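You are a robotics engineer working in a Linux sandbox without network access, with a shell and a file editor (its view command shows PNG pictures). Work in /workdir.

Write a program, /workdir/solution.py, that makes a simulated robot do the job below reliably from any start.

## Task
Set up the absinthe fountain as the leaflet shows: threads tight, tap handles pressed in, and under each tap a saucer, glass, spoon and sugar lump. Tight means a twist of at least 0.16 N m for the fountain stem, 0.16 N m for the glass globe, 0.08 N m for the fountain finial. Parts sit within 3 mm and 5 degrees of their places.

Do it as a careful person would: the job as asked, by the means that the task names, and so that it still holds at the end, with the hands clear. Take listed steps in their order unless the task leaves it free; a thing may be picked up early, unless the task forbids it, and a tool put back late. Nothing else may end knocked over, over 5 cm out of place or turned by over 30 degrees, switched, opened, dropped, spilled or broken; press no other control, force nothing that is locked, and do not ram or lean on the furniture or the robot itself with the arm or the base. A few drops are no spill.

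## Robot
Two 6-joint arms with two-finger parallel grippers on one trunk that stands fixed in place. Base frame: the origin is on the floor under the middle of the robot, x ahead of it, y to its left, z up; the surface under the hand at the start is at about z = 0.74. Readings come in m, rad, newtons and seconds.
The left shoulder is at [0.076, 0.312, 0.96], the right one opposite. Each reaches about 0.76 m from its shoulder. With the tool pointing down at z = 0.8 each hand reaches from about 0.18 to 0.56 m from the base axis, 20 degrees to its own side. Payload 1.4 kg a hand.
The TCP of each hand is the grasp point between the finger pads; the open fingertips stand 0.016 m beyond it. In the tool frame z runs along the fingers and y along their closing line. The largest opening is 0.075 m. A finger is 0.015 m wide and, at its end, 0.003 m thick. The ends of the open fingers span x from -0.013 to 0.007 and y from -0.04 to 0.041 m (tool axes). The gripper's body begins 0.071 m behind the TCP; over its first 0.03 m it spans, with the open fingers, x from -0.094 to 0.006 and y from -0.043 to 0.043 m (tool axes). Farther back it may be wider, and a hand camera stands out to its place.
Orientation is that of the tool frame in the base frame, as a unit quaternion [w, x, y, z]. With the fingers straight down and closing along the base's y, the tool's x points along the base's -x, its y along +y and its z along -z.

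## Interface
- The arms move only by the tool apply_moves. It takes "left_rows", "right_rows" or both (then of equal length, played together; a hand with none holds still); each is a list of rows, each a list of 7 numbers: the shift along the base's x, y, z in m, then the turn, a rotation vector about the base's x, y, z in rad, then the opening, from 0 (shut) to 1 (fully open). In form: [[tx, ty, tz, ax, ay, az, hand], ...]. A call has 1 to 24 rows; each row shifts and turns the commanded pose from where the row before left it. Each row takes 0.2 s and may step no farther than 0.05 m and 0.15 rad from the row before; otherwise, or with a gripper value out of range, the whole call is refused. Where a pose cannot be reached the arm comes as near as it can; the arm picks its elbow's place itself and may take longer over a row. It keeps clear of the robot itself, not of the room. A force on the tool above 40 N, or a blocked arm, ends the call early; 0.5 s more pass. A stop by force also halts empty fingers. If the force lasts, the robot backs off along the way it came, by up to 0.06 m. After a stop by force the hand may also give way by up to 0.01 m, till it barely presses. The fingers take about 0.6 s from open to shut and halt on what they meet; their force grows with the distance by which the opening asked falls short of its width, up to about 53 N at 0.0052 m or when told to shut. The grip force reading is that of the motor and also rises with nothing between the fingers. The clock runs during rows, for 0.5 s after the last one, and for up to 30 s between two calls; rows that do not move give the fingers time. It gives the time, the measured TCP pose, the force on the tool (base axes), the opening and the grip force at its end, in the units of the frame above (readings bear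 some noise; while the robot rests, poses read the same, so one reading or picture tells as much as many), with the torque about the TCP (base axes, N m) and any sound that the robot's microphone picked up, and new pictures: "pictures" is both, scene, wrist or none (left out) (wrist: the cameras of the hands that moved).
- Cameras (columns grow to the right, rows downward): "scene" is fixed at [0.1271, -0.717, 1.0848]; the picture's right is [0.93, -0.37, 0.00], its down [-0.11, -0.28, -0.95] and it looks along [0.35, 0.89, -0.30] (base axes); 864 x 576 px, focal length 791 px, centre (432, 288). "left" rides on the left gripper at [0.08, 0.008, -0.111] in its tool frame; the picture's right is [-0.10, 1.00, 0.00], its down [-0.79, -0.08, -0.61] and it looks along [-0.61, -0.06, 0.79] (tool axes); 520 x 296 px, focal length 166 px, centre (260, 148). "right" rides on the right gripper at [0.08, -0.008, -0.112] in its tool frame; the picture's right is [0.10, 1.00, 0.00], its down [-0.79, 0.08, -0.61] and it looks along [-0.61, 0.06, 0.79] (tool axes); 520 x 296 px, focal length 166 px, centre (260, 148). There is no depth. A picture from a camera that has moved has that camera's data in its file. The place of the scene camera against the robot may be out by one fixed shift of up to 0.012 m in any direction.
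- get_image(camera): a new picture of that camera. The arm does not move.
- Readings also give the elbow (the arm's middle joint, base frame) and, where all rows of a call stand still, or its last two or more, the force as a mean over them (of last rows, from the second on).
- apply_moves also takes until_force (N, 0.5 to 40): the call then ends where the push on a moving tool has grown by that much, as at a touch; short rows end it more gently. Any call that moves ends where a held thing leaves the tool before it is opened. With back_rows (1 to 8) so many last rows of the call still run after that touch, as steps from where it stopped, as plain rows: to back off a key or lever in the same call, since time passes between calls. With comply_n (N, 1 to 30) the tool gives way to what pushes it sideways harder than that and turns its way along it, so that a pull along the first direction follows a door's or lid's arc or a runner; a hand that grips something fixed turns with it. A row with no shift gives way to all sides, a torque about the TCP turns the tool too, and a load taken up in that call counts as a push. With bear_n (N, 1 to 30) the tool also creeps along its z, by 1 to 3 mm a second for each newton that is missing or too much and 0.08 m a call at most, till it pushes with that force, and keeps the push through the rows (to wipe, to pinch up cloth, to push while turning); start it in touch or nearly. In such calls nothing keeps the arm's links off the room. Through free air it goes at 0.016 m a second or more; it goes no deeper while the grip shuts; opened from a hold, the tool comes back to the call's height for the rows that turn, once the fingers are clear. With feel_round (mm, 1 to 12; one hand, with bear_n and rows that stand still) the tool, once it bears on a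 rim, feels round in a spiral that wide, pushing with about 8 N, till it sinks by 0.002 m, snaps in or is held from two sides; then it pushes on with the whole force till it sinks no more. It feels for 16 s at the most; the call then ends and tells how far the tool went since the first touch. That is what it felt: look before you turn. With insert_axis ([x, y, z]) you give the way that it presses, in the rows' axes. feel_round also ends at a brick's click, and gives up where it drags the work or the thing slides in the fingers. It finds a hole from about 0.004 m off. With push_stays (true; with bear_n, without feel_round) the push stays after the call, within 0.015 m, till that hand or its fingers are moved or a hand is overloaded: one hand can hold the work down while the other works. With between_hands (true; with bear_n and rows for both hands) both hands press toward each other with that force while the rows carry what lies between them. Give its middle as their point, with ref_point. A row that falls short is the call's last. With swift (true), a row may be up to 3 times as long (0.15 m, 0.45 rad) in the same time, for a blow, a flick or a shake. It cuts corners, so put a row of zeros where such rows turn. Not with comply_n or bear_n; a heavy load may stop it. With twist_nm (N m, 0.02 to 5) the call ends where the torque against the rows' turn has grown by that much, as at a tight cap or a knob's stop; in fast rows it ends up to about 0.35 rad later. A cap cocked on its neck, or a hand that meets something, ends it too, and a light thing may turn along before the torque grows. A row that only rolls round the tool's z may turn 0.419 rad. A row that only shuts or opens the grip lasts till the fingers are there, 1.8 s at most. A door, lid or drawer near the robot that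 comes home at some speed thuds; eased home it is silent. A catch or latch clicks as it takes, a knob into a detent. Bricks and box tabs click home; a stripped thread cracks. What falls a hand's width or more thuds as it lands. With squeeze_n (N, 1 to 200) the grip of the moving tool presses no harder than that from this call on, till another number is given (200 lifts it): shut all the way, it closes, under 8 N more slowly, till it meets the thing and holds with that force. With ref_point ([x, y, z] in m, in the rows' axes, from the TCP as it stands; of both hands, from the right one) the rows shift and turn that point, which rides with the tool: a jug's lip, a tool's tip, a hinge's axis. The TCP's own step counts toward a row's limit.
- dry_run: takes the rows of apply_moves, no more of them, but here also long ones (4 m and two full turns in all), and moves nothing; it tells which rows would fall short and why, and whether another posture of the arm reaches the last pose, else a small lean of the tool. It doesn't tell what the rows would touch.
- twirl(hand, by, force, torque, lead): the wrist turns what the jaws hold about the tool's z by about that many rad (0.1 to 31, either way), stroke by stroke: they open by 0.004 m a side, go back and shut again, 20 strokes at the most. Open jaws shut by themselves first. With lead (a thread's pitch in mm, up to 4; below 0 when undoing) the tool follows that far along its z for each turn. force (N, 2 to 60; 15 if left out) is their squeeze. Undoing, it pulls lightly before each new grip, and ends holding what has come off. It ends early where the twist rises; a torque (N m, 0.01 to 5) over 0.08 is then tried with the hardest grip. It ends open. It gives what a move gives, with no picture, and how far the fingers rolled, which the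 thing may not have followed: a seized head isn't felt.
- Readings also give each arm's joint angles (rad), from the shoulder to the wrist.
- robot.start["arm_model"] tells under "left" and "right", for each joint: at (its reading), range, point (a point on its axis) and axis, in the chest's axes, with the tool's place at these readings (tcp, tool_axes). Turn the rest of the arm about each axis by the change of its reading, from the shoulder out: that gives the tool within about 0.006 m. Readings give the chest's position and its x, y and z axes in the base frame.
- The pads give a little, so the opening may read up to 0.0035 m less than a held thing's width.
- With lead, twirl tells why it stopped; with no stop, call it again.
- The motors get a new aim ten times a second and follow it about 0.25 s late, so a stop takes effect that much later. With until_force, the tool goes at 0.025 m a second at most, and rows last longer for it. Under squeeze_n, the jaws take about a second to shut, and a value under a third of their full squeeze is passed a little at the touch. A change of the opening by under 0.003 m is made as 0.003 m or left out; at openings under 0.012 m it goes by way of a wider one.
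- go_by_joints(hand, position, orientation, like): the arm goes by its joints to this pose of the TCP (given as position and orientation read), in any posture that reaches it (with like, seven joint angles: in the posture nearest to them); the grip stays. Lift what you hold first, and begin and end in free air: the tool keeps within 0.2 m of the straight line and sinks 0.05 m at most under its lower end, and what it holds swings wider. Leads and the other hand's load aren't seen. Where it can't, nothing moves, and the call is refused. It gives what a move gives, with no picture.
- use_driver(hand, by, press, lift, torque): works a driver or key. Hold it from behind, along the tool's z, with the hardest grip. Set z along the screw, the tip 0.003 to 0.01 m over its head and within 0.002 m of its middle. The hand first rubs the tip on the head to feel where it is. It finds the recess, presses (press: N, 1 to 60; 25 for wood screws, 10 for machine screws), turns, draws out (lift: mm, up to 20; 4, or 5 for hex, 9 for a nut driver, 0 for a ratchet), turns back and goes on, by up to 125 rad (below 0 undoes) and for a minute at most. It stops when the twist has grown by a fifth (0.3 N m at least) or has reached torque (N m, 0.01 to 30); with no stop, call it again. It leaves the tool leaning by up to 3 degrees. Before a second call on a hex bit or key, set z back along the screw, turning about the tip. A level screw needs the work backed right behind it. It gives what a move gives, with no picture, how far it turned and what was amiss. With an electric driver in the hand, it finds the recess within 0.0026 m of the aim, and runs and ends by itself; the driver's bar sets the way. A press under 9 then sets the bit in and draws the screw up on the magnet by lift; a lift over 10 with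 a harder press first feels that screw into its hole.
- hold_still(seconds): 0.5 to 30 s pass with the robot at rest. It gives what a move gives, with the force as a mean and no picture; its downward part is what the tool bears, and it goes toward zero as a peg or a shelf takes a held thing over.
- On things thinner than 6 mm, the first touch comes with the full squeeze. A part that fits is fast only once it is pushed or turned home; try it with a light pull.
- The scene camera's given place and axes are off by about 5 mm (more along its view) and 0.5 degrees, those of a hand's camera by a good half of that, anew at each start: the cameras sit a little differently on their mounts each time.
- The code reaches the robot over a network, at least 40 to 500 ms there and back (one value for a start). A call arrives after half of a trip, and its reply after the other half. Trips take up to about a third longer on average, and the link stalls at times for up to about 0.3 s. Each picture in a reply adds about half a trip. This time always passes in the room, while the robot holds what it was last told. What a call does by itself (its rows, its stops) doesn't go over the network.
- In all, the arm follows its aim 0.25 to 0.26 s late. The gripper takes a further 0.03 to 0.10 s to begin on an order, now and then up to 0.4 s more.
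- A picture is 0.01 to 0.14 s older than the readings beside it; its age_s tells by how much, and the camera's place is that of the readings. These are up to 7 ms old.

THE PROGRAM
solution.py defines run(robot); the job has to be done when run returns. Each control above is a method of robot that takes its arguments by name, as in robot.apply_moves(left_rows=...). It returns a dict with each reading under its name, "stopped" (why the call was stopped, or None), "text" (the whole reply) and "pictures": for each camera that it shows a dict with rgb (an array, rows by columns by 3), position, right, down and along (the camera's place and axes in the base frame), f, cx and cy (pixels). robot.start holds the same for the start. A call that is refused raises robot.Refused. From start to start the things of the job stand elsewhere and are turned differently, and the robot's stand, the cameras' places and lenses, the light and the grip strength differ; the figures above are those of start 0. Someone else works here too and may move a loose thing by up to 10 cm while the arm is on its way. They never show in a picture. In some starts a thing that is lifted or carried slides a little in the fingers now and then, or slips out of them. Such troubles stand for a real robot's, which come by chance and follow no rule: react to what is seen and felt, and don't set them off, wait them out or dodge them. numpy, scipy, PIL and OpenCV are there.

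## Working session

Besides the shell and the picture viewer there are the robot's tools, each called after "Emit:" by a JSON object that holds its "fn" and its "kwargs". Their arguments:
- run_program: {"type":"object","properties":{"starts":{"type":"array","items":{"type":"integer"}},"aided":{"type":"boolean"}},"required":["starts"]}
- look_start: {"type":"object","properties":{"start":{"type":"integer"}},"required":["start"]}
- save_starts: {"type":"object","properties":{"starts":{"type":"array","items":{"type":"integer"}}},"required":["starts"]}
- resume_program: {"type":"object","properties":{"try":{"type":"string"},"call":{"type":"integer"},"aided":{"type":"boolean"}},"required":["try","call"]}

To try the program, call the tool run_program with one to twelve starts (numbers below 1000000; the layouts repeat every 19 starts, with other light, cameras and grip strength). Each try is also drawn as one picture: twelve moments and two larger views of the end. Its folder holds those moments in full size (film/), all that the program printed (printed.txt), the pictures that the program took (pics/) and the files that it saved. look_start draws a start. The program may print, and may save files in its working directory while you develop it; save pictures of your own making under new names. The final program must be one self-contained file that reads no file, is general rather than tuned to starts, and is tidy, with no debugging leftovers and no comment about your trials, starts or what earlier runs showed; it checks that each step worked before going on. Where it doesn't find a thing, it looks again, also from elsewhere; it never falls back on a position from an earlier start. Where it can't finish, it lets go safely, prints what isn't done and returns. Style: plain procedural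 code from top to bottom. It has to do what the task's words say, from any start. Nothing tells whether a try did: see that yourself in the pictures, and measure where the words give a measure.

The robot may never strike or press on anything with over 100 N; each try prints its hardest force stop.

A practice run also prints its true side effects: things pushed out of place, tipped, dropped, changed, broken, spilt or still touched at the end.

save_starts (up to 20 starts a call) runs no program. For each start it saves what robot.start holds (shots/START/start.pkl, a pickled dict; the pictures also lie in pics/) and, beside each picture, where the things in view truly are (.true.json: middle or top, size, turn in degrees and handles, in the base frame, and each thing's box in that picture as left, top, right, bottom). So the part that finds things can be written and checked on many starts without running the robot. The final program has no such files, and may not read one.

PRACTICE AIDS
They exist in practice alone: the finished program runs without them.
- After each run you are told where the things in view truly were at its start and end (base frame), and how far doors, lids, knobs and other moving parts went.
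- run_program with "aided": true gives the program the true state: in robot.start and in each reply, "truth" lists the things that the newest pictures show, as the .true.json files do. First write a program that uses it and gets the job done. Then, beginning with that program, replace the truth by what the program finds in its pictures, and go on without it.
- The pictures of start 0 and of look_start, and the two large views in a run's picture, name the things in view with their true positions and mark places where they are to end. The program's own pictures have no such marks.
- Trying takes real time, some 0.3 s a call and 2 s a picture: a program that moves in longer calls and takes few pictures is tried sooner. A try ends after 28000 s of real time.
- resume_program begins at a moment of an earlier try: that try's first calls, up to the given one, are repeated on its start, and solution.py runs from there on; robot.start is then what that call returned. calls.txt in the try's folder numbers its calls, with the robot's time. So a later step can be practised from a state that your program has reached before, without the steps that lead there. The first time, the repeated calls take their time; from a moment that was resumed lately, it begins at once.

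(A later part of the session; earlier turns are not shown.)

```bash
cd /workdir; cat t/h.py; for s in 1 3; do echo "== $s"; grep -v "\] place \|\] hold \|\] align\|checkpoint\|stroke" runs/038_start$s/log.txt | cut -c1-170 | tail -$([ $s = 1 ] && echo 14 || echo 40); done; tail -5 runs/038_start1/printed.txt
```

```text
import pickle,time,traceback
np.set_printoptions(precision=1,suppress=True,linewidth=220)
START=int(os.getcwd().split('start')[-1].split('_')[0]) if 'start' in os.getcwd() else 0
LOGF=open('log.txt','a');CALLS=[];COUNT=[0];KEPT=[]
def log(*a): print('%5.0f'%S.now['clock'],*a,file=LOGF,flush=True)
class Counted:
    def __init__(s,r): s.r=r;s.start=r.start;s.Refused=r.Refused
    def __getattr__(s,n):
        def f(**k):
            out=getattr(s.r,n)(**k);COUNT[0]+=1
            CALLS.append((COUNT[0],n,k,{a:b for a,b in out.items() if a not in('pictures','arm_model','text')},{h:S.aim[h].copy() for h in HANDS}))
            extra=[l for l in out['text'].split('\n') if l and not l.startswith(('left_','right_','clock','chest','left joints allow','right joints allow','stops so far'))]
            if extra and n!='get_image': log('   #%d'%COUNT[0],n,' | '.join(extra)[:260])
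            return out
        return f
def load_state(point):
    d=pickle.load(open(point,'rb'));things=d.pop('things');held=d.pop('held');COUNT[0]=d.pop('count');d.pop('last');S.__dict__.update(d);S.things={}
    for n,t in things.items(): add_thing(n,SURROUNDINGS if n=='room' else SHAPES[t['kind']],t['pose']).__dict__.update(t)
    for t in S.things.values(): t.parent=S.things.get(t.parent)
    S.held={h:S.things.get(n) for h,n in held.items()}
def restore(robot,point=None):
    begin(Counted(robot))
    if point:
        load_state(point);return
    d=pickle.load(open(f'/workdir/runs/{"006" if START<12 else "008"}_start{START}/survey.pkl','rb'))
    S.offset,S.flex,S.mount=d['offset'],d['flex'],d['mount'];S.things={}
    S.table,P=pickle.load(open(f'/workdir/t/found{START}.pkl','rb'))
    for n,p in P.items(): add_thing(n,SHAPES[n.rstrip(' 12')],p)
    add_thing('room',SURROUNDINGS,S.table)
    pl=S.things['plinth']
    if pl.pose[1,0]>0: pl.pose=pl.pose@at(turn=(0,0,180))
def things_state():
    return {n:{k:(v.name if k=='parent' and v else v) for k,v in t.__dict__.items() if k!='shape'} for n,t in S.things.items() if n=='room' or t.kind in SHAPES}
def checkpoint(name):
    d={k:v for k,v in S.__dict__.items() if k not in('robot','now','views','fields','grips','things','held','pairs')}
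    d['things']=things_state();d['held']={h:t and t.name for h,t in S.held.items()};d['count']=COUNT[0];d['last']=S.now if 'pictures' not in S.now else {k:v for k,v in S.now.items() if k!='pictures'}
    name+='_%d'%COUNT[0]*os.path.exists(f'cp_{name}.pkl');pickle.dump(d,open(f'cp_{name}.pkl','wb'));log('checkpoint',name,'call',COUNT[0],'cpu %.0f'%time.process_time())
SHOTS=[]
def shot(v,items,X,r,label='',skip=()):
    z=unit(X-v.pose[:3,3]);x=unit(np.cross(z,EZ));T=pose(np.stack([x,np.cross(z,x),z],1),X);xs=np.linspace(-r,r,320);ys=xs[30:290];eye=v.pose[:3,3]
    u=np.float32(project(v,carry(T,np.stack([*np.meshgrid(xs,ys),np.zeros((len(ys),len(xs)))],-1)))[0]);im=cv2.remap(v.rgb,u[...,0],u[...,1],cv2.INTER_CUBIC)
    for form,place in items:
        e=edges_in(v,form,place,screens_before(v,carry(place,form.centre),form.size,skip),most=150);d=e.points-eye;L=carry(inv(T),eye+d*(((X-eye)@z)/(d@z))[:,None])
        for a,b,_ in L: cv2.circle(im,(int((a-xs[0])/(xs[1]-xs[0])*16),int((b-ys[0])/(xs[1]-xs[0])*16)),11,(0,255,0),-1,cv2.LINE_AA,4)
    os.makedirs('ov',exist_ok=True);cv2.putText(im,'%d %s'%(len(SHOTS),label),(3,14),0,.45,(255,255,0),1);cv2.imwrite('ov/%03d.jpg'%len(SHOTS),im[...,::-1]);SHOTS.append(label)
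def note(what,thing,r,views):
    k=len(SHOTS);os.makedirs('fits',exist_ok=True)
    for v,f in list(zip(views,r.frames))[-2 if what in('align','inspect') else -1:]: shot(v,[(r.form,f@r.place)],carry(f@r.place,r.form.centre),r.form.size*1.15+.006,what+' '+thing.name,r.skip)
    for v in views:
        if not hasattr(v,'saved'): v.saved=len(KEPT);KEPT.append(1);pickle.dump({a:(cv2.imencode('.png',b)[1] if a in('rgb','mask') else b) for a,b in v.__dict__.items()},open('fits/v%03d.pkl'%v.saved,'wb'))
    pickle.dump(dict(what=what,name=thing.name,start=r.start,place=r.place,prior=r.prior,hand=r.hand,views=[v.saved for v in views],things=things_state(),table=S.table),open('fits/f%03d.pkl'%k,'wb'))
    log('  [%d]'%k,what,thing.name,dpose(r.start,r.place),'sup',(r.each*100).astype(int),r.counts.astype(int))
def dpose(A,B):
    return ('d%s r%s'%((B[:3,3]-A[:3,3])*1000,np.degrees(rotvec(B[:3,:3]@A[:3,:3].T)))).replace('  ',' ').replace('[ ','[')
def felt(hand):
    return 'F%s M%s gap %.1f grip %.0f'%(np.array(S.now.get(hand+'_mean force',S.now[hand+'_force'])),S.now[hand+'_moment'],gap(hand)*1000,S.now[hand+'_grip_force'])
def told(m):
    p=lambda w:np.degrees(np.arcsin(-(w.place@m.grip.frame)[2,2]))
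    return '%s c%.1f at %s w%.0f/%.0f p%.0f/%.0f to %s'%(m.hand,m.cost,m.grip.contact*1000,m.grip.width*1000,m.grip.opening*1000,p(m.start),p(m.end),m.end.place[:3,3]*1000)
def run(robot):
    try: main(robot)
    except Exception: log(traceback.format_exc());print(traceback.format_exc()[-150:])
    log('end cpu %.0f'%time.process_time());pickle.dump(CALLS,open('calls.pkl','wb'))
def truth_now():
    S.now=r=S.robot.apply_moves(left_rows=[[0,0,0,0,0,0,min(1,S.gap['left']/MAX_GAP)]],right_rows=[[0,0,0,0,0,0,min(1,S.gap['right']/MAX_GAP)]],pictures='both');return r.get('truth',[])
def tr(*names):
    r=S.robot.apply_moves(left_rows=[[0,0,0,0,0,0,S.gap['left']/MAX_GAP]],pictures='scene');S.now=r
    return ' '.join('%s %s %s/%s'%(t['name'].split()[-1],np.rint(np.array(t['centre'])*1000).astype(int),t.get('yaw'),t.get('tilt')) for t in r.get('truth',[]) if t['name'].split()[-1] in names)
_relocate=relocate;LOST=[0,3]
def relocate(thing):
    LOST[0]+=1
    if time.process_time()>400 or LOST[0]>LOST[1]: raise RuntimeError('cpu')
    _relocate(thing)
== 1
    0 ===== saucer 1 left c3.2 at [ 0.  48.  15.9] w5/13 p35/36 to [484.1 100.4 752.1] final
   22   shut, expected 4.6 F[-0.3 -0.5 -0.4] M[0.01, 0.03, -0.01] gap 3.9 grip 27
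   25 TROUBLE there is no spot to put the saucer 1 down
   25 TROUBLE there is no spot to put the saucer 1 down
   25 TROUBLE there is no spot to put the saucer 1 down
   25 TROUBLE there is no spot to put the saucer 1 down
   25 TROUBLE there is no spot to put the saucer 1 down
   25 TROUBLE there is no spot to put the saucer 1 down
   25 TROUBLE there is no spot to put the saucer 1 down
   25 TROUBLE there is no spot to put the saucer 1 down
   25 TROUBLE there is no spot to put the saucer 1 down
   25 FAILED saucer 1 there is no spot to put the saucer 1 down
   25 end cpu 26
== 3
  546   [81] inspect glass 2 d[-0.2 0.2 1.3] r[-0.2 -0.1 -0. ] sup [18 15 19 16 18] [267 283 267 274 193]
  546   [83] inspect saucer 2 d[-0.  0.5 0.5] r[-0.  0.1 -0. ] sup [26 33 36 46 29] [108 225 141 175 116]
  546   off [-1.2 -1.   0.8] 0.2 deg
  548 plinth [444 275 756] -93.0/0 glass [448 392 822] 60.0/0 glass [436 158 822] -26.0/0
  548 ===== spoon 1 left c1.4 at [-52.3   0.    1. ] w11/25 p52/53 to [434.8 158.4 881.6] final
  576   shut, expected 10.5 F[-0.4 -0.1  0.1] M[-0.02, -0.01, -0.01] gap 9.4 grip 35
  626   crept [ 2.7 -1.2  2.1] F[ 0.4 -0.1  1.3] M[0.02, 0.02, -0.02] gap 9.4 grip 34
  632   centred [-0.5 -0.1  1.5] F[ 0.2 -0.1 -0.1] M[0.01, 0.01, -0.01] gap 9.4 grip 36
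  638   [98] inspect spoon 1 d[0.7 0.2 0.3] r[0.3 -0.3 -0.8] sup [35 34] [189 295]
  638   [100] inspect glass 1 d[-0.  0.1 0.2] r[-0. 0. -0.] sup [20 27] [179 104]
  638   off [1.1 0.3 0.1] 0.9 deg
  639 plinth [444 275 756] -93.0/0 spoon [494 593 753] 169.0/0 spoon [404 161 886] 176.0/0
  639 ===== spoon 2 left c1.5 at [-52.3   0.    1. ] w11/25 p52/53 to [447.4 390.9 881.3] final
  669   shut, expected 10.5 F[ 0.7  0.8 -0.2] M[0.01, 0.02, -0.04] gap 9.4 grip 37
  709   crept [2.1 1.3 3. ] F[ 0.1 -0.1  1. ] M[-0.01, 0.01, 0.02] gap 9.1 grip 37
  715   centred [ 0.3 -0.1  1.4] F[ 0.  -1.1 -0.8] M[-0.01, 0.02, 0.01] gap 9.1 grip 36
  721   [115] inspect spoon 2 d[1. 0.4 1.4] r[0.8 -0.1 0.4] sup [45 51] [170 136]
  721   [117] inspect glass 2 d[-0.  0.1 0. ] r[-0. -0. -0.] sup [19 26] [163 143]
  721   off [2.1 0.1 1.4] 0.9 deg
  723 plinth [444 275 756] -93.0/0 spoon [420 393 886] 177.0/0 spoon [404 161 886] 176.0/0
  723 ===== sugar 1 right c3.0 at [ 0.   0.  11.8] w16/24 p45/44 to [434.2 159.1 884.2] final
  748   shut, expected 15.6 F[-0.1 -0.1  0.3] M[-0.02, -0.02, -0.01] gap 15.6 grip 6
  795   crept [0.8 0.7 1.1] F[-1.  -0.9  0.7] M[0.02, 0.03, -0.02] gap 15.6 grip 6
  801   centred [-0.  -0.2  0.4] F[1.1 0.2 0.5] M[-0.05, -0.01, 0.03] gap 15.6 grip 6
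  807   [132] inspect sugar 1 d[0.5 -1.3 -1.1] r[-0. -0. -1.5] sup [58 15] [38 25]
  807   [134] inspect spoon 1 d[0.1 -0.1 -0.4] r[-0. -0. -0.1] sup [40 23] [254 101]
  807   off [ 0.3 -1.2 -0.7] 1.4 deg
  808 plinth [444 275 756] -93.0/0 lump [ 374 -245  752] -130.0/0 lump [435 158 895] -4.0/0
  808 ===== sugar 2 right c1.3 at [ 0.   0.  11.4] w16/28 p86/86 to [ 449.  -258.3  736.8] stop
  823 TROUBLE the sugar 2 is not where it was
  850   [137] found 0.32 sugar 2 d[0.7 -0.1 0.1] r[-0. -0.1 2.3] sup [40 23 18  8] [66 67 53 46]
  850 ===== sugar 2 right c2.8 at [ 0.   0.  10.8] w16/28 p87/88 to [525.8 -85.7 736. ] stop
  867 TROUBLE the sugar 2 is not where it was
  894   [139] found 0.38 sugar 2 d[-0.3 0.3 0.1] r[0. -0.1 3.5] sup [31 22 19 27] [81 65 54 59]
  894 ===== sugar 2 left c2.5 at [ 0.   0.  11.7] w16/28 p56/57 to [611.8 528.1 735.9] stop
  920 TROUBLE the sugar 2 is not where it was
  981   [142] found 0.18 sugar 2 d[4.5 5.4 -0.9] r[0.2 0. 16.3] sup [ 8 10 10 22] [53 64 83 43]
 1173   [143] found 0.17 sugar 2 d[0.5 1.7 0.8] r[0.2 -0. 14.7] sup [ 6 19 14  9  4 19 17 11] [53 66 56 79 55 52 43 43]
 1173 FAILED sugar 2 the sugar 2 cannot be found
 1173 end cpu 137
```

```bash
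cd /workdir; cat src/grip.py src/plan.py
```

```text
def across(low, high, width, cost=0.0):
    """A hold across a round part's axis, between two heights."""
    return (0, 0, low), (0, 0, high), EY, width, cost


HOLDS = {
    "stem": [across(34, 46, 18.2, 0.3), across(80, 100, 30.4), across(105, 150, 22, 0.5), across(155, 183, 17), across(204, 206, 28.8)],
    "bar": [((0, 0, 10), (0, 0, 12), (np.sin(a), np.cos(a), 0), 35.6, 0.0) for a in rad([-35, -20, 0, 20, 35])]
           + [((28, 0, 9.2), (45, 0, 9.2), (0, np.cos(a), np.sin(a)), 9.8, 1.5) for a in rad([-30, 0, 30])],
    "washer": [across(1.5, 1.5, 31.8)],
    "globe": [across(1, 4, 50), across(133, 138, 65.6)],
    "handle": [((0, y, 20), (0, y, 28), EX, 21.6, 0.0) for y in (-2, 2)] + [((0, 0, 26), (0, 0, 29), EY, 5.4, 0.0), across(3, 7, 9, 2.0)],
    "guard": [across(106, 110, 13.4), across(106, 110, 13.4), across(60, 90, 5.8, 0.3)],
    "lid": [across(33, 34, 4.4)],
    "crowned lid": [across(44, 47, 21.6)],
    "finial": [across(16, 19, 21.6)],
    "saucer": [((0, 46, 14.5), (0, 48, 15.9), (0, -0.575, 0.818), 3.0, 0.0)],
    "glass": [across(84, 105, 62), across(84, 105, 62), across(116, 121, 67, 2.0)],
    "spoon": [((-62, 0, 1), (-50, 0, 1), EY, 10.2, 0.0), ((-22, 0, 1), (-14, 0, 1), EY, 42, 0.5)],
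    "sugar": [((0, 0, 9), (0, 0, 12), EY, 15.6, 0.0)],
}
SPARES = {"saucer": (3.3, 4), "guard": (4, 6), "lid": (4, 6), "sugar": (4, 6)}
PAD = np.array([(x, 0, z) for z in (16, 13, 10, 7, 4, 0, -4, -9, -15, -22, -29) for x in np.linspace(6, -9 - 0.7 * (16 - z), 7)]) / 1000
CORNER_BALLS = [0, 4, 47, 53, 54, 58, 101, 107, -1]


def grips_of(thing, count=3600):
    """Many ways to hold a kind of thing: tool poses in its frame, with widths, openings and costs."""
    kind = thing.kind
    if kind not in S.grips:
        choice = rng.integers(len(HOLDS[kind]), size=count)
        low, high, closing, width, cost = (np.array(column, float)[choice] for column in zip(*HOLDS[kind]))
        contact, closing = (low + rng.uniform(size=(count, 1)) * (high - low)) / 1000, unit(closing) * rng.choice([-1, 1], (count, 1))
        R = tool_frame(np.cross(closing, rng.normal(size=(count, 3))), closing)
        depth = rng.choice([0.0145, 0.013, 0.012, 0.01, 0.008, 0.005, 0.001, -0.003], count)
        aside = np.where(rng.uniform(size=count) < 0.35, rng.uniform(0.0, 0.003, count), 0.25 * depth - 0.005)
        frames = pose(R, contact - R[..., 0] * aside[:, None] - R[..., 2] * depth[:, None])
        width, spare = width / 1000, rng.choice(SPARES.get(kind, (3.5, 5, 7, 7, 11)), count) / 1000

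        def room(points):
            return pieces_distance(thing.shape.pieces, carry(frames, points).reshape(-1, 3)).reshape(count, -1)

        bite = room(np.concatenate([PAD + np.outer(side * width / 2, EY)[:, None] for side in (-1, 1)], 1)).min(1)
        width, opening = width - 2 * bite, np.minimum(width - 2 * bite + 2 * spare, MAX_GAP)
        free = (room(hand_balls("left", opening)) - HAND_RADII).min(1)
        kept = (np.abs(bite) < (0.003 if kind in ("stem", "glass") else 0.0012)) & (free > (0.001 if kind in SPARES else 0.003))
        cost = cost + 4 * ramp(depth, 0.007, 0.016) ** 3 + 0.3 * ramp(depth, 0.002, -0.004) + 0.8 * ramp(free, 0.009, 0.003) + (0.5 + 300 * aside) * (aside > 0)
        S.grips[kind] = Bag(frames=frames[kept], contact=contact[kept], width=width[kept], opening=opening[kept], cost=cost[kept])
    return S.grips[kind]


def grip_number(grips, k):
    return Bag(frame=grips.frames[k], contact=grips.contact[k], width=grips.width[k], opening=grips.opening[k])


def like_places(form, place, count=24):
    """The places at which a thing looks the same as at this one."""
    count = form.folds or count
    return place @ pose(axis_turn(2, np.arange(count) * 2 * np.pi / count))


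def site(form, place, entry=None, skip=(), turn=0.0, slack=((0, 0),), push=0.0, count=24):
    """Where a thing is or is to go.

    It comes straight down from the height of the entry, may touch the things in skip and has then to be turned clockwise or pushed.
    Slack lists the tilts and heights at which it may be let go.
    """
    choices = [(shifted(like, lift * up()) @ turn_about(form.centre, tilt * EX), lift, 6 * abs(tilt) + 100 * lift)
               for (tilt, lift), like in product(slack, like_places(form, place, count))]
    places, lifts, costs = map(np.array, zip(*choices))
    checks = [pose(p=np.outer((entry or 0.02) - lifts, up()))]
    checks += [np.broadcast_to(turn_about(place[:3, 3], -turn * up()), places.shape)] * (turn > 0)
    return Bag(origin=place[:3, 3], places=places, costs=costs, checks=checks, entry=entry, skip=skip, turn=turn, push=push)


def strain(form, places, contact, closing):
    """The cost of the turning load that a thing's weight puts on a grip."""
    moment = 9.81 * form.mass * np.cross(form.weight_at - contact, places[..., 2, :3])
    return 5 * np.abs((moment * closing).sum(-1)) + 2 * norm(moment, axis=-1)


def posture_cost(q, reach):
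    return 1.5 * ramp(reach, 0.25, 0) ** 2 + 0.15 * (q[..., 4] - np.pi / 2) ** 2 + 0.08 * q[..., 5] ** 2


def over_table(hand, T, openings):
    return (carry(inv(S.table) @ T, hand_balls(hand, openings)[:, CORNER_BALLS])[..., 2] - HAND_RADII[CORNER_BALLS]).min(1)


def hold_table(hand, thing, where, grips, allowed=None, most=1200):
    """The cost of holding a thing at each of a site's places with each of the grips."""
    allowed = np.arange(len(grips.cost)) if allowed is None else allowed
    costs = np.full((len(where.places), len(grips.cost)), np.inf)
    T = where.places[:, None] @ grips.frames[allowed]
    q, reach = solve(hand, T)
    p, g = np.nonzero(reach > 0)
    T, q, reach, g = T[p, g], q[p, g], reach[p, g], allowed[g]
    for check in where.checks:
        reach = np.minimum(reach, solve(hand, check[p] @ T)[1])
    cost = where.costs[p] + grips.cost[g] / 2 + strain(thing.shape, where.places[p], grips.contact[g], grips.frames[g, :3, 1])
    if where.push:
        torque = where.push * jacobian(hand, q, where.origin)[:, 5]
        reach, cost = np.minimum(reach, within_limits(told_joints(hand, q, torque))), cost + 0.6 * norm(torque[:, 3:], axis=1)
    kept = np.nonzero((over_table(hand, T, grips.opening[g]) > 0) & (reach > 0))[0]
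    kept = kept[np.argsort((cost + posture_cost(q, reach))[kept] + rng.exponential(1.0, len(kept)))[:3 * most]]
    for some in np.split(kept, range(most // 2, len(kept), most // 2)):
        if len(some) and np.isfinite(costs).sum() < most / 4:
            spare = np.minimum(reach[some], laden_room(hand, q[some], thing.shape, where.places[p[some]]))
            room = clearance(hand, q[some], grips.opening[g[some]], (thing.name,), load=None, partner=False)
            if thing.shape.size < 0.06:
                room = np.minimum(room, clearance(hand, q[some], grips.width[g[some]], (thing.name,), load=None, partner=False))
            total = cost[some] + posture_cost(q[some], spare) + 2 * ramp(room, 0.008, 0) ** 3
            costs[p[some], g[some]] = np.where((room > 0) & (spare > 0), total, np.inf)
    return costs


def hold_costs(hand, thing, where, allowed=None, most=1200):
    """For each grip of a thing, the least cost of holding it so at a site, and at which of the site's places."""
    costs = hold_table(hand, thing, where, grips_of(thing), allowed, most)
    return costs.min(0), where.places[costs.argmin(0)]


def passage(hand, thing, place, grip, where):
    """How the empty hand gets to a thing at a place, and how the thing gets away from there; or None."""
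    T, kept = place @ grip.frame, (thing.pose, thing.in_hand, S.held[hand])
    thing.pose, S.held[hand] = place, None
    empty = way_out(hand, T, grip.opening)
    thing.in_hand, S.held[hand] = inv(grip.frame), thing
    loaded = None
    if empty and where.entry is None:
        loaded = way_out(hand, T, grip.width, True, where.skip)
    elif empty:
        rise = where.entry - (place[:3, 3] - where.origin) @ up()
        shifts = np.outer(np.linspace(0, rise, int(rise / 0.008) + 2)[1:], up())
        turned = [turn_about(place[:3, 3], -share * where.turn * up()) @ shifted(T, shifts[0]) for share in (0.3, 0.6, 1)]
        q, reach = solve(hand, np.concatenate([shifted(T, shifts), turned]))
        room = min(clearance(hand, q, grip.width, load=None, partner=False).min(),
                   clearance(hand, q, grip.width, where.skip, partner=False).min())
        loaded = Bag(shifts=shifts, cost=posture_cost(q, reach).max() / 2 + 2 * ramp(room, 0.005, 0) ** 2) if reach.min() > 0 and room > 0.0005 else None
    thing.pose, thing.in_hand, S.held[hand] = kept
    return Bag(place=place, in_hand=inv(grip.frame), empty=empty.shifts, loaded=loaded.shifts, cost=empty.cost + loaded.cost) if loaded else None


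def best_move(hand, thing, here, source, there, target, tries=14):
    """The best grip that works at two sites, given the hold costs of both."""
    grips, total, best = grips_of(thing), source[0] + target[0], None
    for _ in range(tries):
        k = total.argmin()
        if total[k] >= (best.cost - 1.2 if best else np.inf):
            break
        grip = grip_number(grips, k)
        start = passage(hand, thing, source[1][k], grip, here)
        end = start and passage(hand, thing, target[1][k], grip, there)
        if end and (not best or total[k] + start.cost + end.cost < best.cost):
            best = Bag(hand=hand, grip=grip, start=start, end=end, site=there, cost=total[k] + start.cost + end.cost)
        total = total + 0.5 * (norm(source[1][:, :3] @ grips.frames - source[1][k, :3] @ grip.frame, axis=(1, 2)) < 0.25)
        total[k] = np.inf
    return best


def free_spots(thing, count=5000):
    """Places on the table, or in a recess of the plinth, where a thing could be put down."""
    form, plinth = thing.shape, S.things["plinth"]
    rests = np.array([pose(p=-carry(rest, form.links[:, 0])[:, 2].min() * EZ) @ rest for rest in form.rests[:2]])
    x, y = (rng.uniform(-1, 1, (count, 2)) * TABLE_HALF).T
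    places = on_table(x, y, rng.uniform(-np.pi, np.pi, count), rests[rng.integers(len(rests), size=count)])
    points = carry(places, form.skin[::len(form.skin) // 50 + 1])
    local = carry(inv(S.table), points)
    inside = ((np.abs(local[..., :2]) < TABLE_HALF - 0.025).all(-1) | (local[..., 2] > 0.012)).all(1) & (local[..., 0].max(1) < TABLE_HALF[0] - 0.04)
    places = places[inside][room_for(points[inside], 0.0, (thing.name, "room")) > 0.015]
    recesses = [plinth.pose @ at(x, 0, 15) for x in (-117.5, 117.5) if thing.kind in ("globe", "stem", "glass", "guard", "crowned lid")]
    return np.array([r for r in recesses if room_for(carry(r, form.skin), 0.0, (thing.name, "room", "plinth")) > 0.015] + list(places[:1000]))


def spot_site(thing, spot):
    return site(thing.shape, spot, 0.03, ("room", "plinth"), count=24)


def likely_grips(costs, count=60):
    return np.argsort(costs + rng.exponential(0.5, len(costs)))[:min(count, np.isfinite(costs).sum())]


def promise(thing, spots, holds, draws=50):
    """A quick guess at the cost of holding a thing at each of many spots with a grip that also works at another site."""
    grips, result = grips_of(thing), np.full(len(spots), np.inf)
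    spins = like_places(thing.shape, np.eye(4))
    for hand, (costs, _) in holds.items():
        if np.isfinite(costs).any():
            g = rng.choice(likely_grips(costs), (len(spots), draws))
            T = spots[:, None] @ spins[rng.integers(len(spins), size=g.shape)] @ grips.frames[g]
            q, reach = solve(hand, T)
            s, d = np.nonzero(reach > 0.05)
            cost = costs[g[s, d]] + posture_cost(q[s, d], reach[s, d]) + grips.cost[g[s, d]] / 2
            np.minimum.at(result, s, np.where(over_table(hand, T[s, d], grips.opening[g[s, d]]) > 0, cost, np.inf))
    return result


def link(thing, there, holds):
    """The hand that holds a thing best both at a site and at the one of the hold costs, with that cost and its hold costs there."""
    held = {hand: hold_costs(hand, thing, there, likely_grips(costs), 40) for hand, (costs, _) in holds.items()}
    hand = min(held, key=lambda hand: (held[hand][0] + holds[hand][0]).min())
    return Bag(hand=hand, held=held[hand], cost=(held[hand][0] + holds[hand][0]).min())


def plan_move(thing, goal, depth=1):
    """The next move that brings a thing to its goal: straight there, or to a free spot from which it gets on better."""
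    engaged = norm(thing.pose[:3, 3] - goal.origin) < 0.015
    here = site(thing.shape, thing.pose, goal.entry if engaged else None, goal.skip if engaged else (), count=36)
    targets = {hand: hold_costs(hand, thing, goal) for hand in HANDS}
    moves = [best_move(hand, thing, here, hold_costs(hand, thing, here, np.nonzero(np.isfinite(target[0]))[0]), goal, target)
             for hand, target in targets.items()]
    best = min(filter(None, moves), key=lambda move: move.cost, default=None)
    limit = best.cost if best else np.inf
    if limit < 7:
        return best
    sources, spots = {hand: hold_costs(hand, thing, here) for hand in HANDS}, free_spots(thing)
    ahead, stops = promise(thing, spots, targets), []
    guesses = promise(thing, spots, sources) + ahead
    for k in np.argsort(guesses + rng.exponential(0.7, len(spots)))[:min(np.isfinite(guesses).sum(), 60)]:
        there = spot_site(thing, spots[k])
        first = link(thing, there, sources)
        last = link(thing, there, targets) if first.cost < np.inf else first
        stops += [(first.cost + last.cost, there, first, last)] * bool(last.cost < np.inf)
        if len(stops) == 16:
            break
    for cost, there, first, last in sorted(stops, key=lambda stop: stop[0]):
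        move = max(first.cost, last.cost) + 2.5 < limit and best_move(first.hand, thing, here, sources[first.hand], there, first.held, 6)
        onward = move and best_move(last.hand, thing, there, last.held, goal, targets[last.hand], 6)
        total = np.hypot(move.cost, onward.cost) + 2 if onward else np.inf
        if total < limit:
            best, limit = move, total
    if best is None and depth and any(np.isfinite(costs).any() for costs, _ in sources.values()):
        for k in np.argsort(ahead + 2 * (spots[:, 2, 2] < 0.9) + 4 * norm(spots[:, :3, 3] - thing.pose[:3, 3], axis=1) + rng.exponential(0.5, len(spots)))[:4]:
            best = best or plan_move(thing, spot_site(thing, spots[k]), 0)
    return best


def landing(thing, where):
    """How a held thing gets to a site with the grip as it is, or None."""
    grip = thing.grip
    grip.frame = inv(thing.in_hand)
    single = Bag(frames=grip.frame[None], contact=grip.contact[None], width=np.array([grip.width]), opening=np.array([grip.opening]), cost=np.zeros(1))
    costs, best = hold_table(thing.hand, thing, where, single)[:, 0], None
    for k in np.argsort(costs)[:8]:
        way = costs[k] < (best.cost - 0.3 if best else np.inf) and passage(thing.hand, thing, where.places[k], grip, where)
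        if way and (not best or way.cost + costs[k] < best.cost):
            best, way.cost = way, way.cost + costs[k]
    return best


def turning_grip(thing, push):
    """The hand, the grip and the start of the best long clockwise stroke round a standing thing."""
    grips, step, best = grips_of(thing), rad(10), None
    some = np.nonzero((grips.width > 0.02) & (grips.opening > grips.width + 0.007))[0]
    some = some[np.argsort(grips.cost[some] + rng.exponential(0.5, len(some)))[:90]]
    places = thing.pose @ pose(axis_turn(2, -step * np.arange(36)))
    for hand in HANDS:
        q, reach = solve(hand, places[:, None] @ grips.frames[some])
        torque = push * jacobian(hand, q, thing.pose[:3, 3])[..., 5, :]
        good = (np.minimum(reach, 0.05 + within_limits(told_joints(hand, q, torque))) > 0.08) & (np.abs(q - np.roll(q, 1, 0)).max(-1) < 0.45)
        if good.any():
            openings = np.broadcast_to(grips.opening[some], good.shape)[good]
            good[good] = clearance(hand, q[good], openings, (thing.name,), partner=False) > 0.003
        runs = np.cumprod([np.roll(good, -k, 0) for k in range(18)], 0)
        effort = (runs * [np.roll(posture_cost(q, reach) + 0.6 * norm(torque[..., 3:], axis=-1), -k, 0) for k in range(18)]).max(0)
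        costs = 60 / (runs.sum(0) + 0.1) + grips.cost[some] + effort
        for start, k in zip(*np.unravel_index(np.argsort(costs, None)[:12], costs.shape)):
            grip, count = grip_number(grips, some[k]), runs[:, start, k].sum()
            way = count > 3 and costs[start, k] < (best.cost if best else np.inf) and way_out(hand, places[start] @ grip.frame, grip.opening)
            if way and (not best or costs[start, k] + way.cost < best.cost):
                best = Bag(hand=hand, grip=grip, place=places[start], empty=way.shifts, angles=step * np.arange(count), cost=costs[start, k] + way.cost)
    if best is None:
        raise Trouble(f"no hand can turn the {thing.name}")
    return best
FINGER_LAYERS = [(14.5, -9, 3), (10.5, -12, 4), (6, -16, 5), (0.5, -21, 6.5), (-6, -27, 8.5), (-14, -35, 11),
                 (-24, -44, 14), (-36, -58, 18), (-50, -90, 24), (-62, -94, 24)]
FINGER_BALLS = np.array([(x, thick / 2, z, thick / 2) for z, back, thick in FINGER_LAYERS
                         for x in np.linspace(6 - thick / 2, back + thick / 2, 5 if z > -45 else 7)]) / 1000
PALM_BALLS = np.array([(x, y, -82, 17) for x in (-9, -32, -56, -79) for y in (-32, -11, 11, 32)]
                      + [(-44, 0, z, 35) for z in (-110, -135, -160)] + [(-82, 0, -105, 19)]
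                      + [(x, 0, -120, 10) for x in (-4, 10, 24, 38, 52, 66)]) / 1000
ARM_BALLS = [(1, [(0, 0, z, 0.045) for z in (0.08, 0.14, 0.2)] + [(0, 0, UPPER, 0.058)]),
             (2, [(x, 0, FORE_Z, 0.043) for x in (0.05, 0.1, 0.15, 0.2)] + [(FORE_X, 0, FORE_Z, 0.047)]),
             (3, [(0.035, 0, 0.02, 0.044), (WRIST, 0, 0.058, 0.047), (WRIST, 0, 0.005, 0.046)])]
ARM_COUNT = sum(len(balls) for _, balls in ARM_BALLS)
HAND_RADII = np.r_[FINGER_BALLS[:, 3], FINGER_BALLS[:, 3], PALM_BALLS[:, 3], 0.023]
RADII = np.r_[[ball[3] for _, balls in ARM_BALLS for ball in balls], HAND_RADII]
JOINT_REACH = np.array([0.55, 0.6, 0.45, 0.28, 0.2, 0.13])


def hand_balls(hand, opening):
    """The middles of balls that fill the gripper and its camera, in the tool frame."""
    finger = FINGER_BALLS[:, :3] + np.multiply.outer(opening, EY / 2)[..., None, :]
    body = np.r_[PALM_BALLS[:, :3], [(0.088, 0.008 * SIDE[hand], -0.121)]]
    return np.concatenate([finger, finger * (1, -1, 1), np.broadcast_to(body, finger.shape[:-2] + body.shape)], -2)


def arm_balls(hand, q, opening):
    frames = links(hand, q)
    return np.concatenate([carry(frames[k], np.array(b)[:, :3]) for k, b in ARM_BALLS] + [carry(frames[5], hand_balls(hand, opening))], -2)


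def other(hand):
    return HANDS[hand == "left"]


def world_pose(thing):
    return thing.pose if thing.hand is None else tool(thing.hand) @ thing.in_hand


def room_for(points, radii, skip=(), cap=0.03):
    """Least distance from each row of balls to the things in the room."""
    flat, sizes = points.reshape(-1, 3), np.broadcast_to(radii, points.shape[:-1]).ravel()
    least = np.full(len(flat), cap)
    low, high = flat.T - sizes - cap, flat.T + sizes + cap
    lowest, highest = low.min(1), high.max(1)
    for name, thing in S.things.items():
        if name in skip or thing.absent:
            continue
        corners = carry(thing.pose, thing.shape.corners)
        a, b = corners.min(0), corners.max(0)
        if (a < highest).all() and (b > lowest).all():
            near = np.nonzero((low[2] < b[2]) & (high[1] > a[1]) & (low[1] < b[1]) & (high[0] > a[0]) & (low[0] < b[0]) & (high[2] > a[2]))[0]
            local = (flat[near] - thing.pose[:3, 3]) @ thing.pose[:3, :3]
            least[near] = np.minimum(least[near], pieces_distance(thing.shape.pieces, local) - sizes[near])
    return least.reshape(points.shape[:-1]).min(-1)


def room_between(points, radii, others):
    """Least distance from each row of balls to the balls of the other arm."""
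    flat = points.reshape(-1, 3)
    least = np.full(len(flat), np.inf)
    near = np.nonzero(((flat > others.min(0) - 0.15) & (flat < others.max(0) + 0.15)).all(1))[0]
    for some in np.array_split(near, len(near) // 8000 + 1):
        square = (flat[some] ** 2).sum(1) + (others ** 2).sum(1)[:, None] - 2 * others @ flat[some].T
        least[some] = (np.sqrt(np.maximum(square, 0)) - RADII[:, None]).min(0)
    return (least.reshape(points.shape[:-1]) - radii).min(-1)


def clearance(hand, q, opening=None, skip=(), load="skin", partner=True):
    """Room left round an arm and what it holds, for each row of true joint angles."""
    q, held = np.atleast_2d(q), S.held[hand]
    points = arm_balls(hand, q, max(S.gap[hand], gap(hand)) if opening is None else opening)
    skip = tuple(skip) + ((held.name,) if held else ())
    x, y, z = np.moveaxis(points[:, ARM_COUNT:], -1, 0)
    body = np.minimum(np.hypot(x - 0.06, y - 0.3 * SIDE[hand]) - 0.05, x - np.where(z < 0.87, 0.14, 0.09))
    result = np.minimum(room_for(points, RADII, skip), (body - HAND_RADII).min(1))
    cargo = carry(fk(hand, q) @ held.in_hand, getattr(held.shape, load)) if held and load else None
    if cargo is not None:
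        result = np.minimum(result, np.minimum(room_for(cargo, 0.0, skip), cargo[..., 0].min(1) - 0.14))
    if partner:
        others = arm_balls(other(hand), joints(other(hand)), gap(other(hand)))
        result = np.minimum(result, room_between(points, RADII, others))
        if cargo is not None:
            result = np.minimum(result, room_between(cargo[:, ::2], 0.002, others))
    return result


def within_limits(q):
    return np.minimum(q - Q_LOW, Q_HIGH - q).min(-1) - 0.03


def laden_room(hand, q, form, places):
    """The room that is left when a load makes the arm sag: an arm too far off its command counts as blocked."""
    told = told_joints(hand, q, weight_torque(hand, q, form, places))
    return np.minimum(within_limits(told), 12 * (MAX_LAG - norm(fk(hand, told)[..., :3, 3] - fk(hand, q)[..., :3, 3], axis=-1)))


def solve(hand, T):
    """True joint angles for true tool poses, with the room that the limits leave (below 0: out of reach)."""
    q, inside = ik(hand, T)
    stretch = np.where(inside < np.minimum(q - Q_LOW, Q_HIGH - q).min(-1), inside, 1.0)
    room = np.minimum(within_limits(q - S.offset[hand]), np.minimum(stretch, q[..., 2] - 0.36))
    held = S.held[hand]
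    return q, np.minimum(room, laden_room(hand, q, held.shape, T @ held.in_hand)) if held else room


def between(a, b, step=0.012):
    return np.linspace(a, b, int(np.abs(b - a) @ JOINT_REACH / step) + 2)


def detours(hand, nodes, start, goal, count=40):
    """Joint angles to try on a way round: some near the nodes of a search, some with the arm drawn in or up."""
    T = fk(hand, nodes[np.int32(len(nodes) * np.sqrt(rng.uniform(size=count)))])
    reach, sway, lift, back = rng.choice([0.0, 0.4, 1.0, 2.0], (4, count, 1))
    shifts = (0.012 + 0.025 * reach) * rng.normal(size=(count, 3)) + 0.035 * lift * EZ - 0.035 * back * T[:, :3, 2]
    near = pose(rot(0.13 * sway * rng.normal(size=(count, 3))) @ T[:, :3, :3], T[:, :3, 3] + shifts)
    q = start + np.clip(rng.uniform(-0.3, 1.3, (count, 1)), 0, 1) * (goal - start)
    q[:, 1:5] += rng.uniform(0.6, 1.1, (count, 1)) * (rng.uniform((-0.6, 0.7, 0.2, 1.1), (-0.1, 1.9, 1.4, 2.0), (count, 4)) - q[:, 1:5])
    q, room = solve(hand, np.concatenate([near, fk(hand, q + 0.15 * sway * rng.normal(size=q.shape))]))
    return rng.permutation(q[room > 0])


def route(hand, goal, margin, skip, care):
    """A path of joint angles from where the arm is to the goal that keeps clear of everything known, or None.

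    Two trees of clear moves are grown from its ends till they meet. Near an end that is tight, and with less care, less than the margin will do.
    """
    ends = np.array([joints(hand), goal])
    tips, tight = fk(hand, ends)[:, :3, 3], np.minimum(clearance(hand, ends, skip=skip, load="sparse") - 0.002, margin * care)

    def clear(q):
        away = norm(fk(hand, q)[:, None, :3, 3] - tips, axis=-1) + 0.05 * np.abs(q[:, None] - ends).max(-1)
        return clearance(hand, q, skip=skip, load="sparse") >= np.minimum((tight + 0.13 * care * away).min(1), margin * (1 + care) / 2)

    def farthest(pairs, step):
        lines = [between(a, b, step) for a, b in pairs]
        fine = np.split(clear(np.concatenate(lines)), np.cumsum([len(line) for line in lines])[:-1])
        return [line[max(np.argmin(np.r_[good, False]) - 1, 0)] for line, good in zip(lines, fine)]

    def free(a, b):
        return all((farthest([(a, b)], step)[0] == b).all() for step in (0.08, 0.012))

    def grow(tree, targets):
        nearest = [min(tree, key=lambda path: np.abs(path[-1] - q) @ JOINT_REACH) for q in targets]
        paths = [path + [q] for path, q in zip(nearest, farthest([(path[-1], q) for path, q in zip(nearest, targets)], 0.013 + margin * care / 2))]
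        tree += [path for path in paths if np.abs(path[-1] - path[-2]) @ JOINT_REACH > 0.02]
        return paths

    if free(*ends):
        return ends[1:]
    trees = [[[end]] for end in ends]
    for turn in range(int(12 / care)):
        targets = detours(hand, np.array([path[-1] for path in trees[turn % 2]]), *ends)[:24]
        targets = targets[clear(targets)][:6] if len(targets) else targets
        grown = grow(trees[turn % 2], targets) if len(targets) else []
        met = [a + b[-2::-1] for a, b in zip(grown, grown and grow(trees[1 - turn % 2], [a[-1] for a in grown])) if (a[-1] == b[-1]).all()]
        for path in sorted(met, key=lambda path: (np.abs(np.diff(path, axis=0)) @ JOINT_REACH).sum()):
            path = path[::-1] if turn % 2 else path
            for k in range(len(path) - 2, 0, -1):
                if free(path[k - 1], path[k + 1]):
                    del path[k]
            if clearance(hand, np.concatenate([between(a, b, 0.006) for a, b in zip(path, path[1:])]), skip=skip).min() > min(tight.min() - 0.002, 0.003):
                return np.array(path[1:])
    return None


def plan_route(hand, goal, margin, skip=()):
    paths = (route(hand, goal, margin, skip, care) for care in (1, 0.5, 0.25, 0.15))
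    return next((path for path in paths if path is not None), None)


def go(hand, path, speed=1.0):
    find_aim(hand)
    S.sag[hand] = np.zeros(6)
    stopped = follow(hand, path, speed)
    if stopped and norm(tool(hand)[:3, 3] - fk(hand, path[-1])[:3, 3]) > 0.02:
        raise Trouble(f"the {hand} arm was held up: {stopped}")


def travel(hand, goal, speed=1.0, margin=0.02, skip=()):
    """Moves by a clear route to true joint angles."""
    find_aim(hand)
    path = plan_route(hand, goal, margin, skip)
    if path is None:
        raise Trouble(f"no clear way for the {hand} arm")
    go(hand, path, speed)


def shifted(T, shifts):
    return pose(T[:3, :3], T[:3, 3] + shifts)


def way_out(hand, T, opening, loaded=False, skip=()):
    """The best short straight way by which the tool gets clear from a tight place, or what it holds gets to where it can rise.

    It gives the shifts along that way and a cost, or None.
    """
    back = -T[:3, 2]
    ways = [unit(back + k * up()) * length for k in (0, 0.5, 1.5, 50) for length in (0.03, 0.055)]
    ways += [unit(back + k * T[:3, 0]) * 0.04 for k in (-0.7, 0.7)]
    if loaded:
        ways = ways[2:8] + [length * (axis_turn(2, a) @ unit((1, 0, rise))) for a in np.arange(18) * np.pi / 9
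                            for rise, length in ((0.08, 0.07), (0.15, 0.13), (0.4, 0.1), (1, 0.06))]
    shifts = np.array(ways)[:, None] * np.array([0.06, 0.15, 0.3, 0.45, 0.6, 0.8, 1])[:, None] + loaded * 0.002 * up()
    first = clearance(hand, solve(hand, T)[0], opening, skip, partner=False)[0]
    q, reach = solve(hand, shifted(T, shifts))
    for some in np.split(np.arange(len(ways)), [6] if loaded else []):
        some = some[reach[some].min(1) > 0]
        some = some[clearance(hand, q[some, -1], opening, skip, partner=False) > 0.006] if len(some) else some
        if len(some) and loaded:
            cargo = carry(shifted(T, shifts[some, -1:] + np.outer((0.02, 0.04, 0.07), up())) @ S.held[hand].in_hand, S.held[hand].shape.skin[::2])
            some = some[room_for(cargo, 0.0, (*skip, S.held[hand].name)).min(1) > 0.004]
        if len(some):
            room = clearance(hand, q[some].reshape(-1, 6), opening, skip, partner=False).reshape(len(some), -1)
            cost = 60 * (0.02 - np.minimum(room[:, -1], 0.02)) + 100 * (0.008 - np.minimum(room, 0.008)).mean(1) + 3 * norm(shifts[some, -1], axis=1)
            cost[room.min(1) < min(first - 0.001, 0.002)] = np.inf
            if cost.min() < (1.0 if loaded and some[0] < 6 else np.inf):
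                return Bag(shifts=shifts[some[cost.argmin()]], cost=cost.min())
    return None


def add_thing(name, form, place):
    S.things[name] = Bag(name=name, kind=name.rstrip(" 12"), shape=form, pose=place, hand=None, in_hand=None, grip=None, since=0.0,
                         parent=None, seat=None, lost=False, absent=False, misses=0, off=np.zeros(3))
    return S.things[name]


def hand_mask(view):
    """Where the hand hides the room in its own camera's picture."""
    mask = np.zeros(view.rgb.shape[:2], np.uint8)
    pixels, depth = project(view, carry(view.tool, hand_balls(view.hand, view.gap)[:-7]))
    for (u, v), d, r in zip(pixels, depth, HAND_RADII):
        cv2.circle(mask, (int(u), int(v)), int((r + 0.002) / d * view.f * 1.1), 1, -1)
    return mask
```

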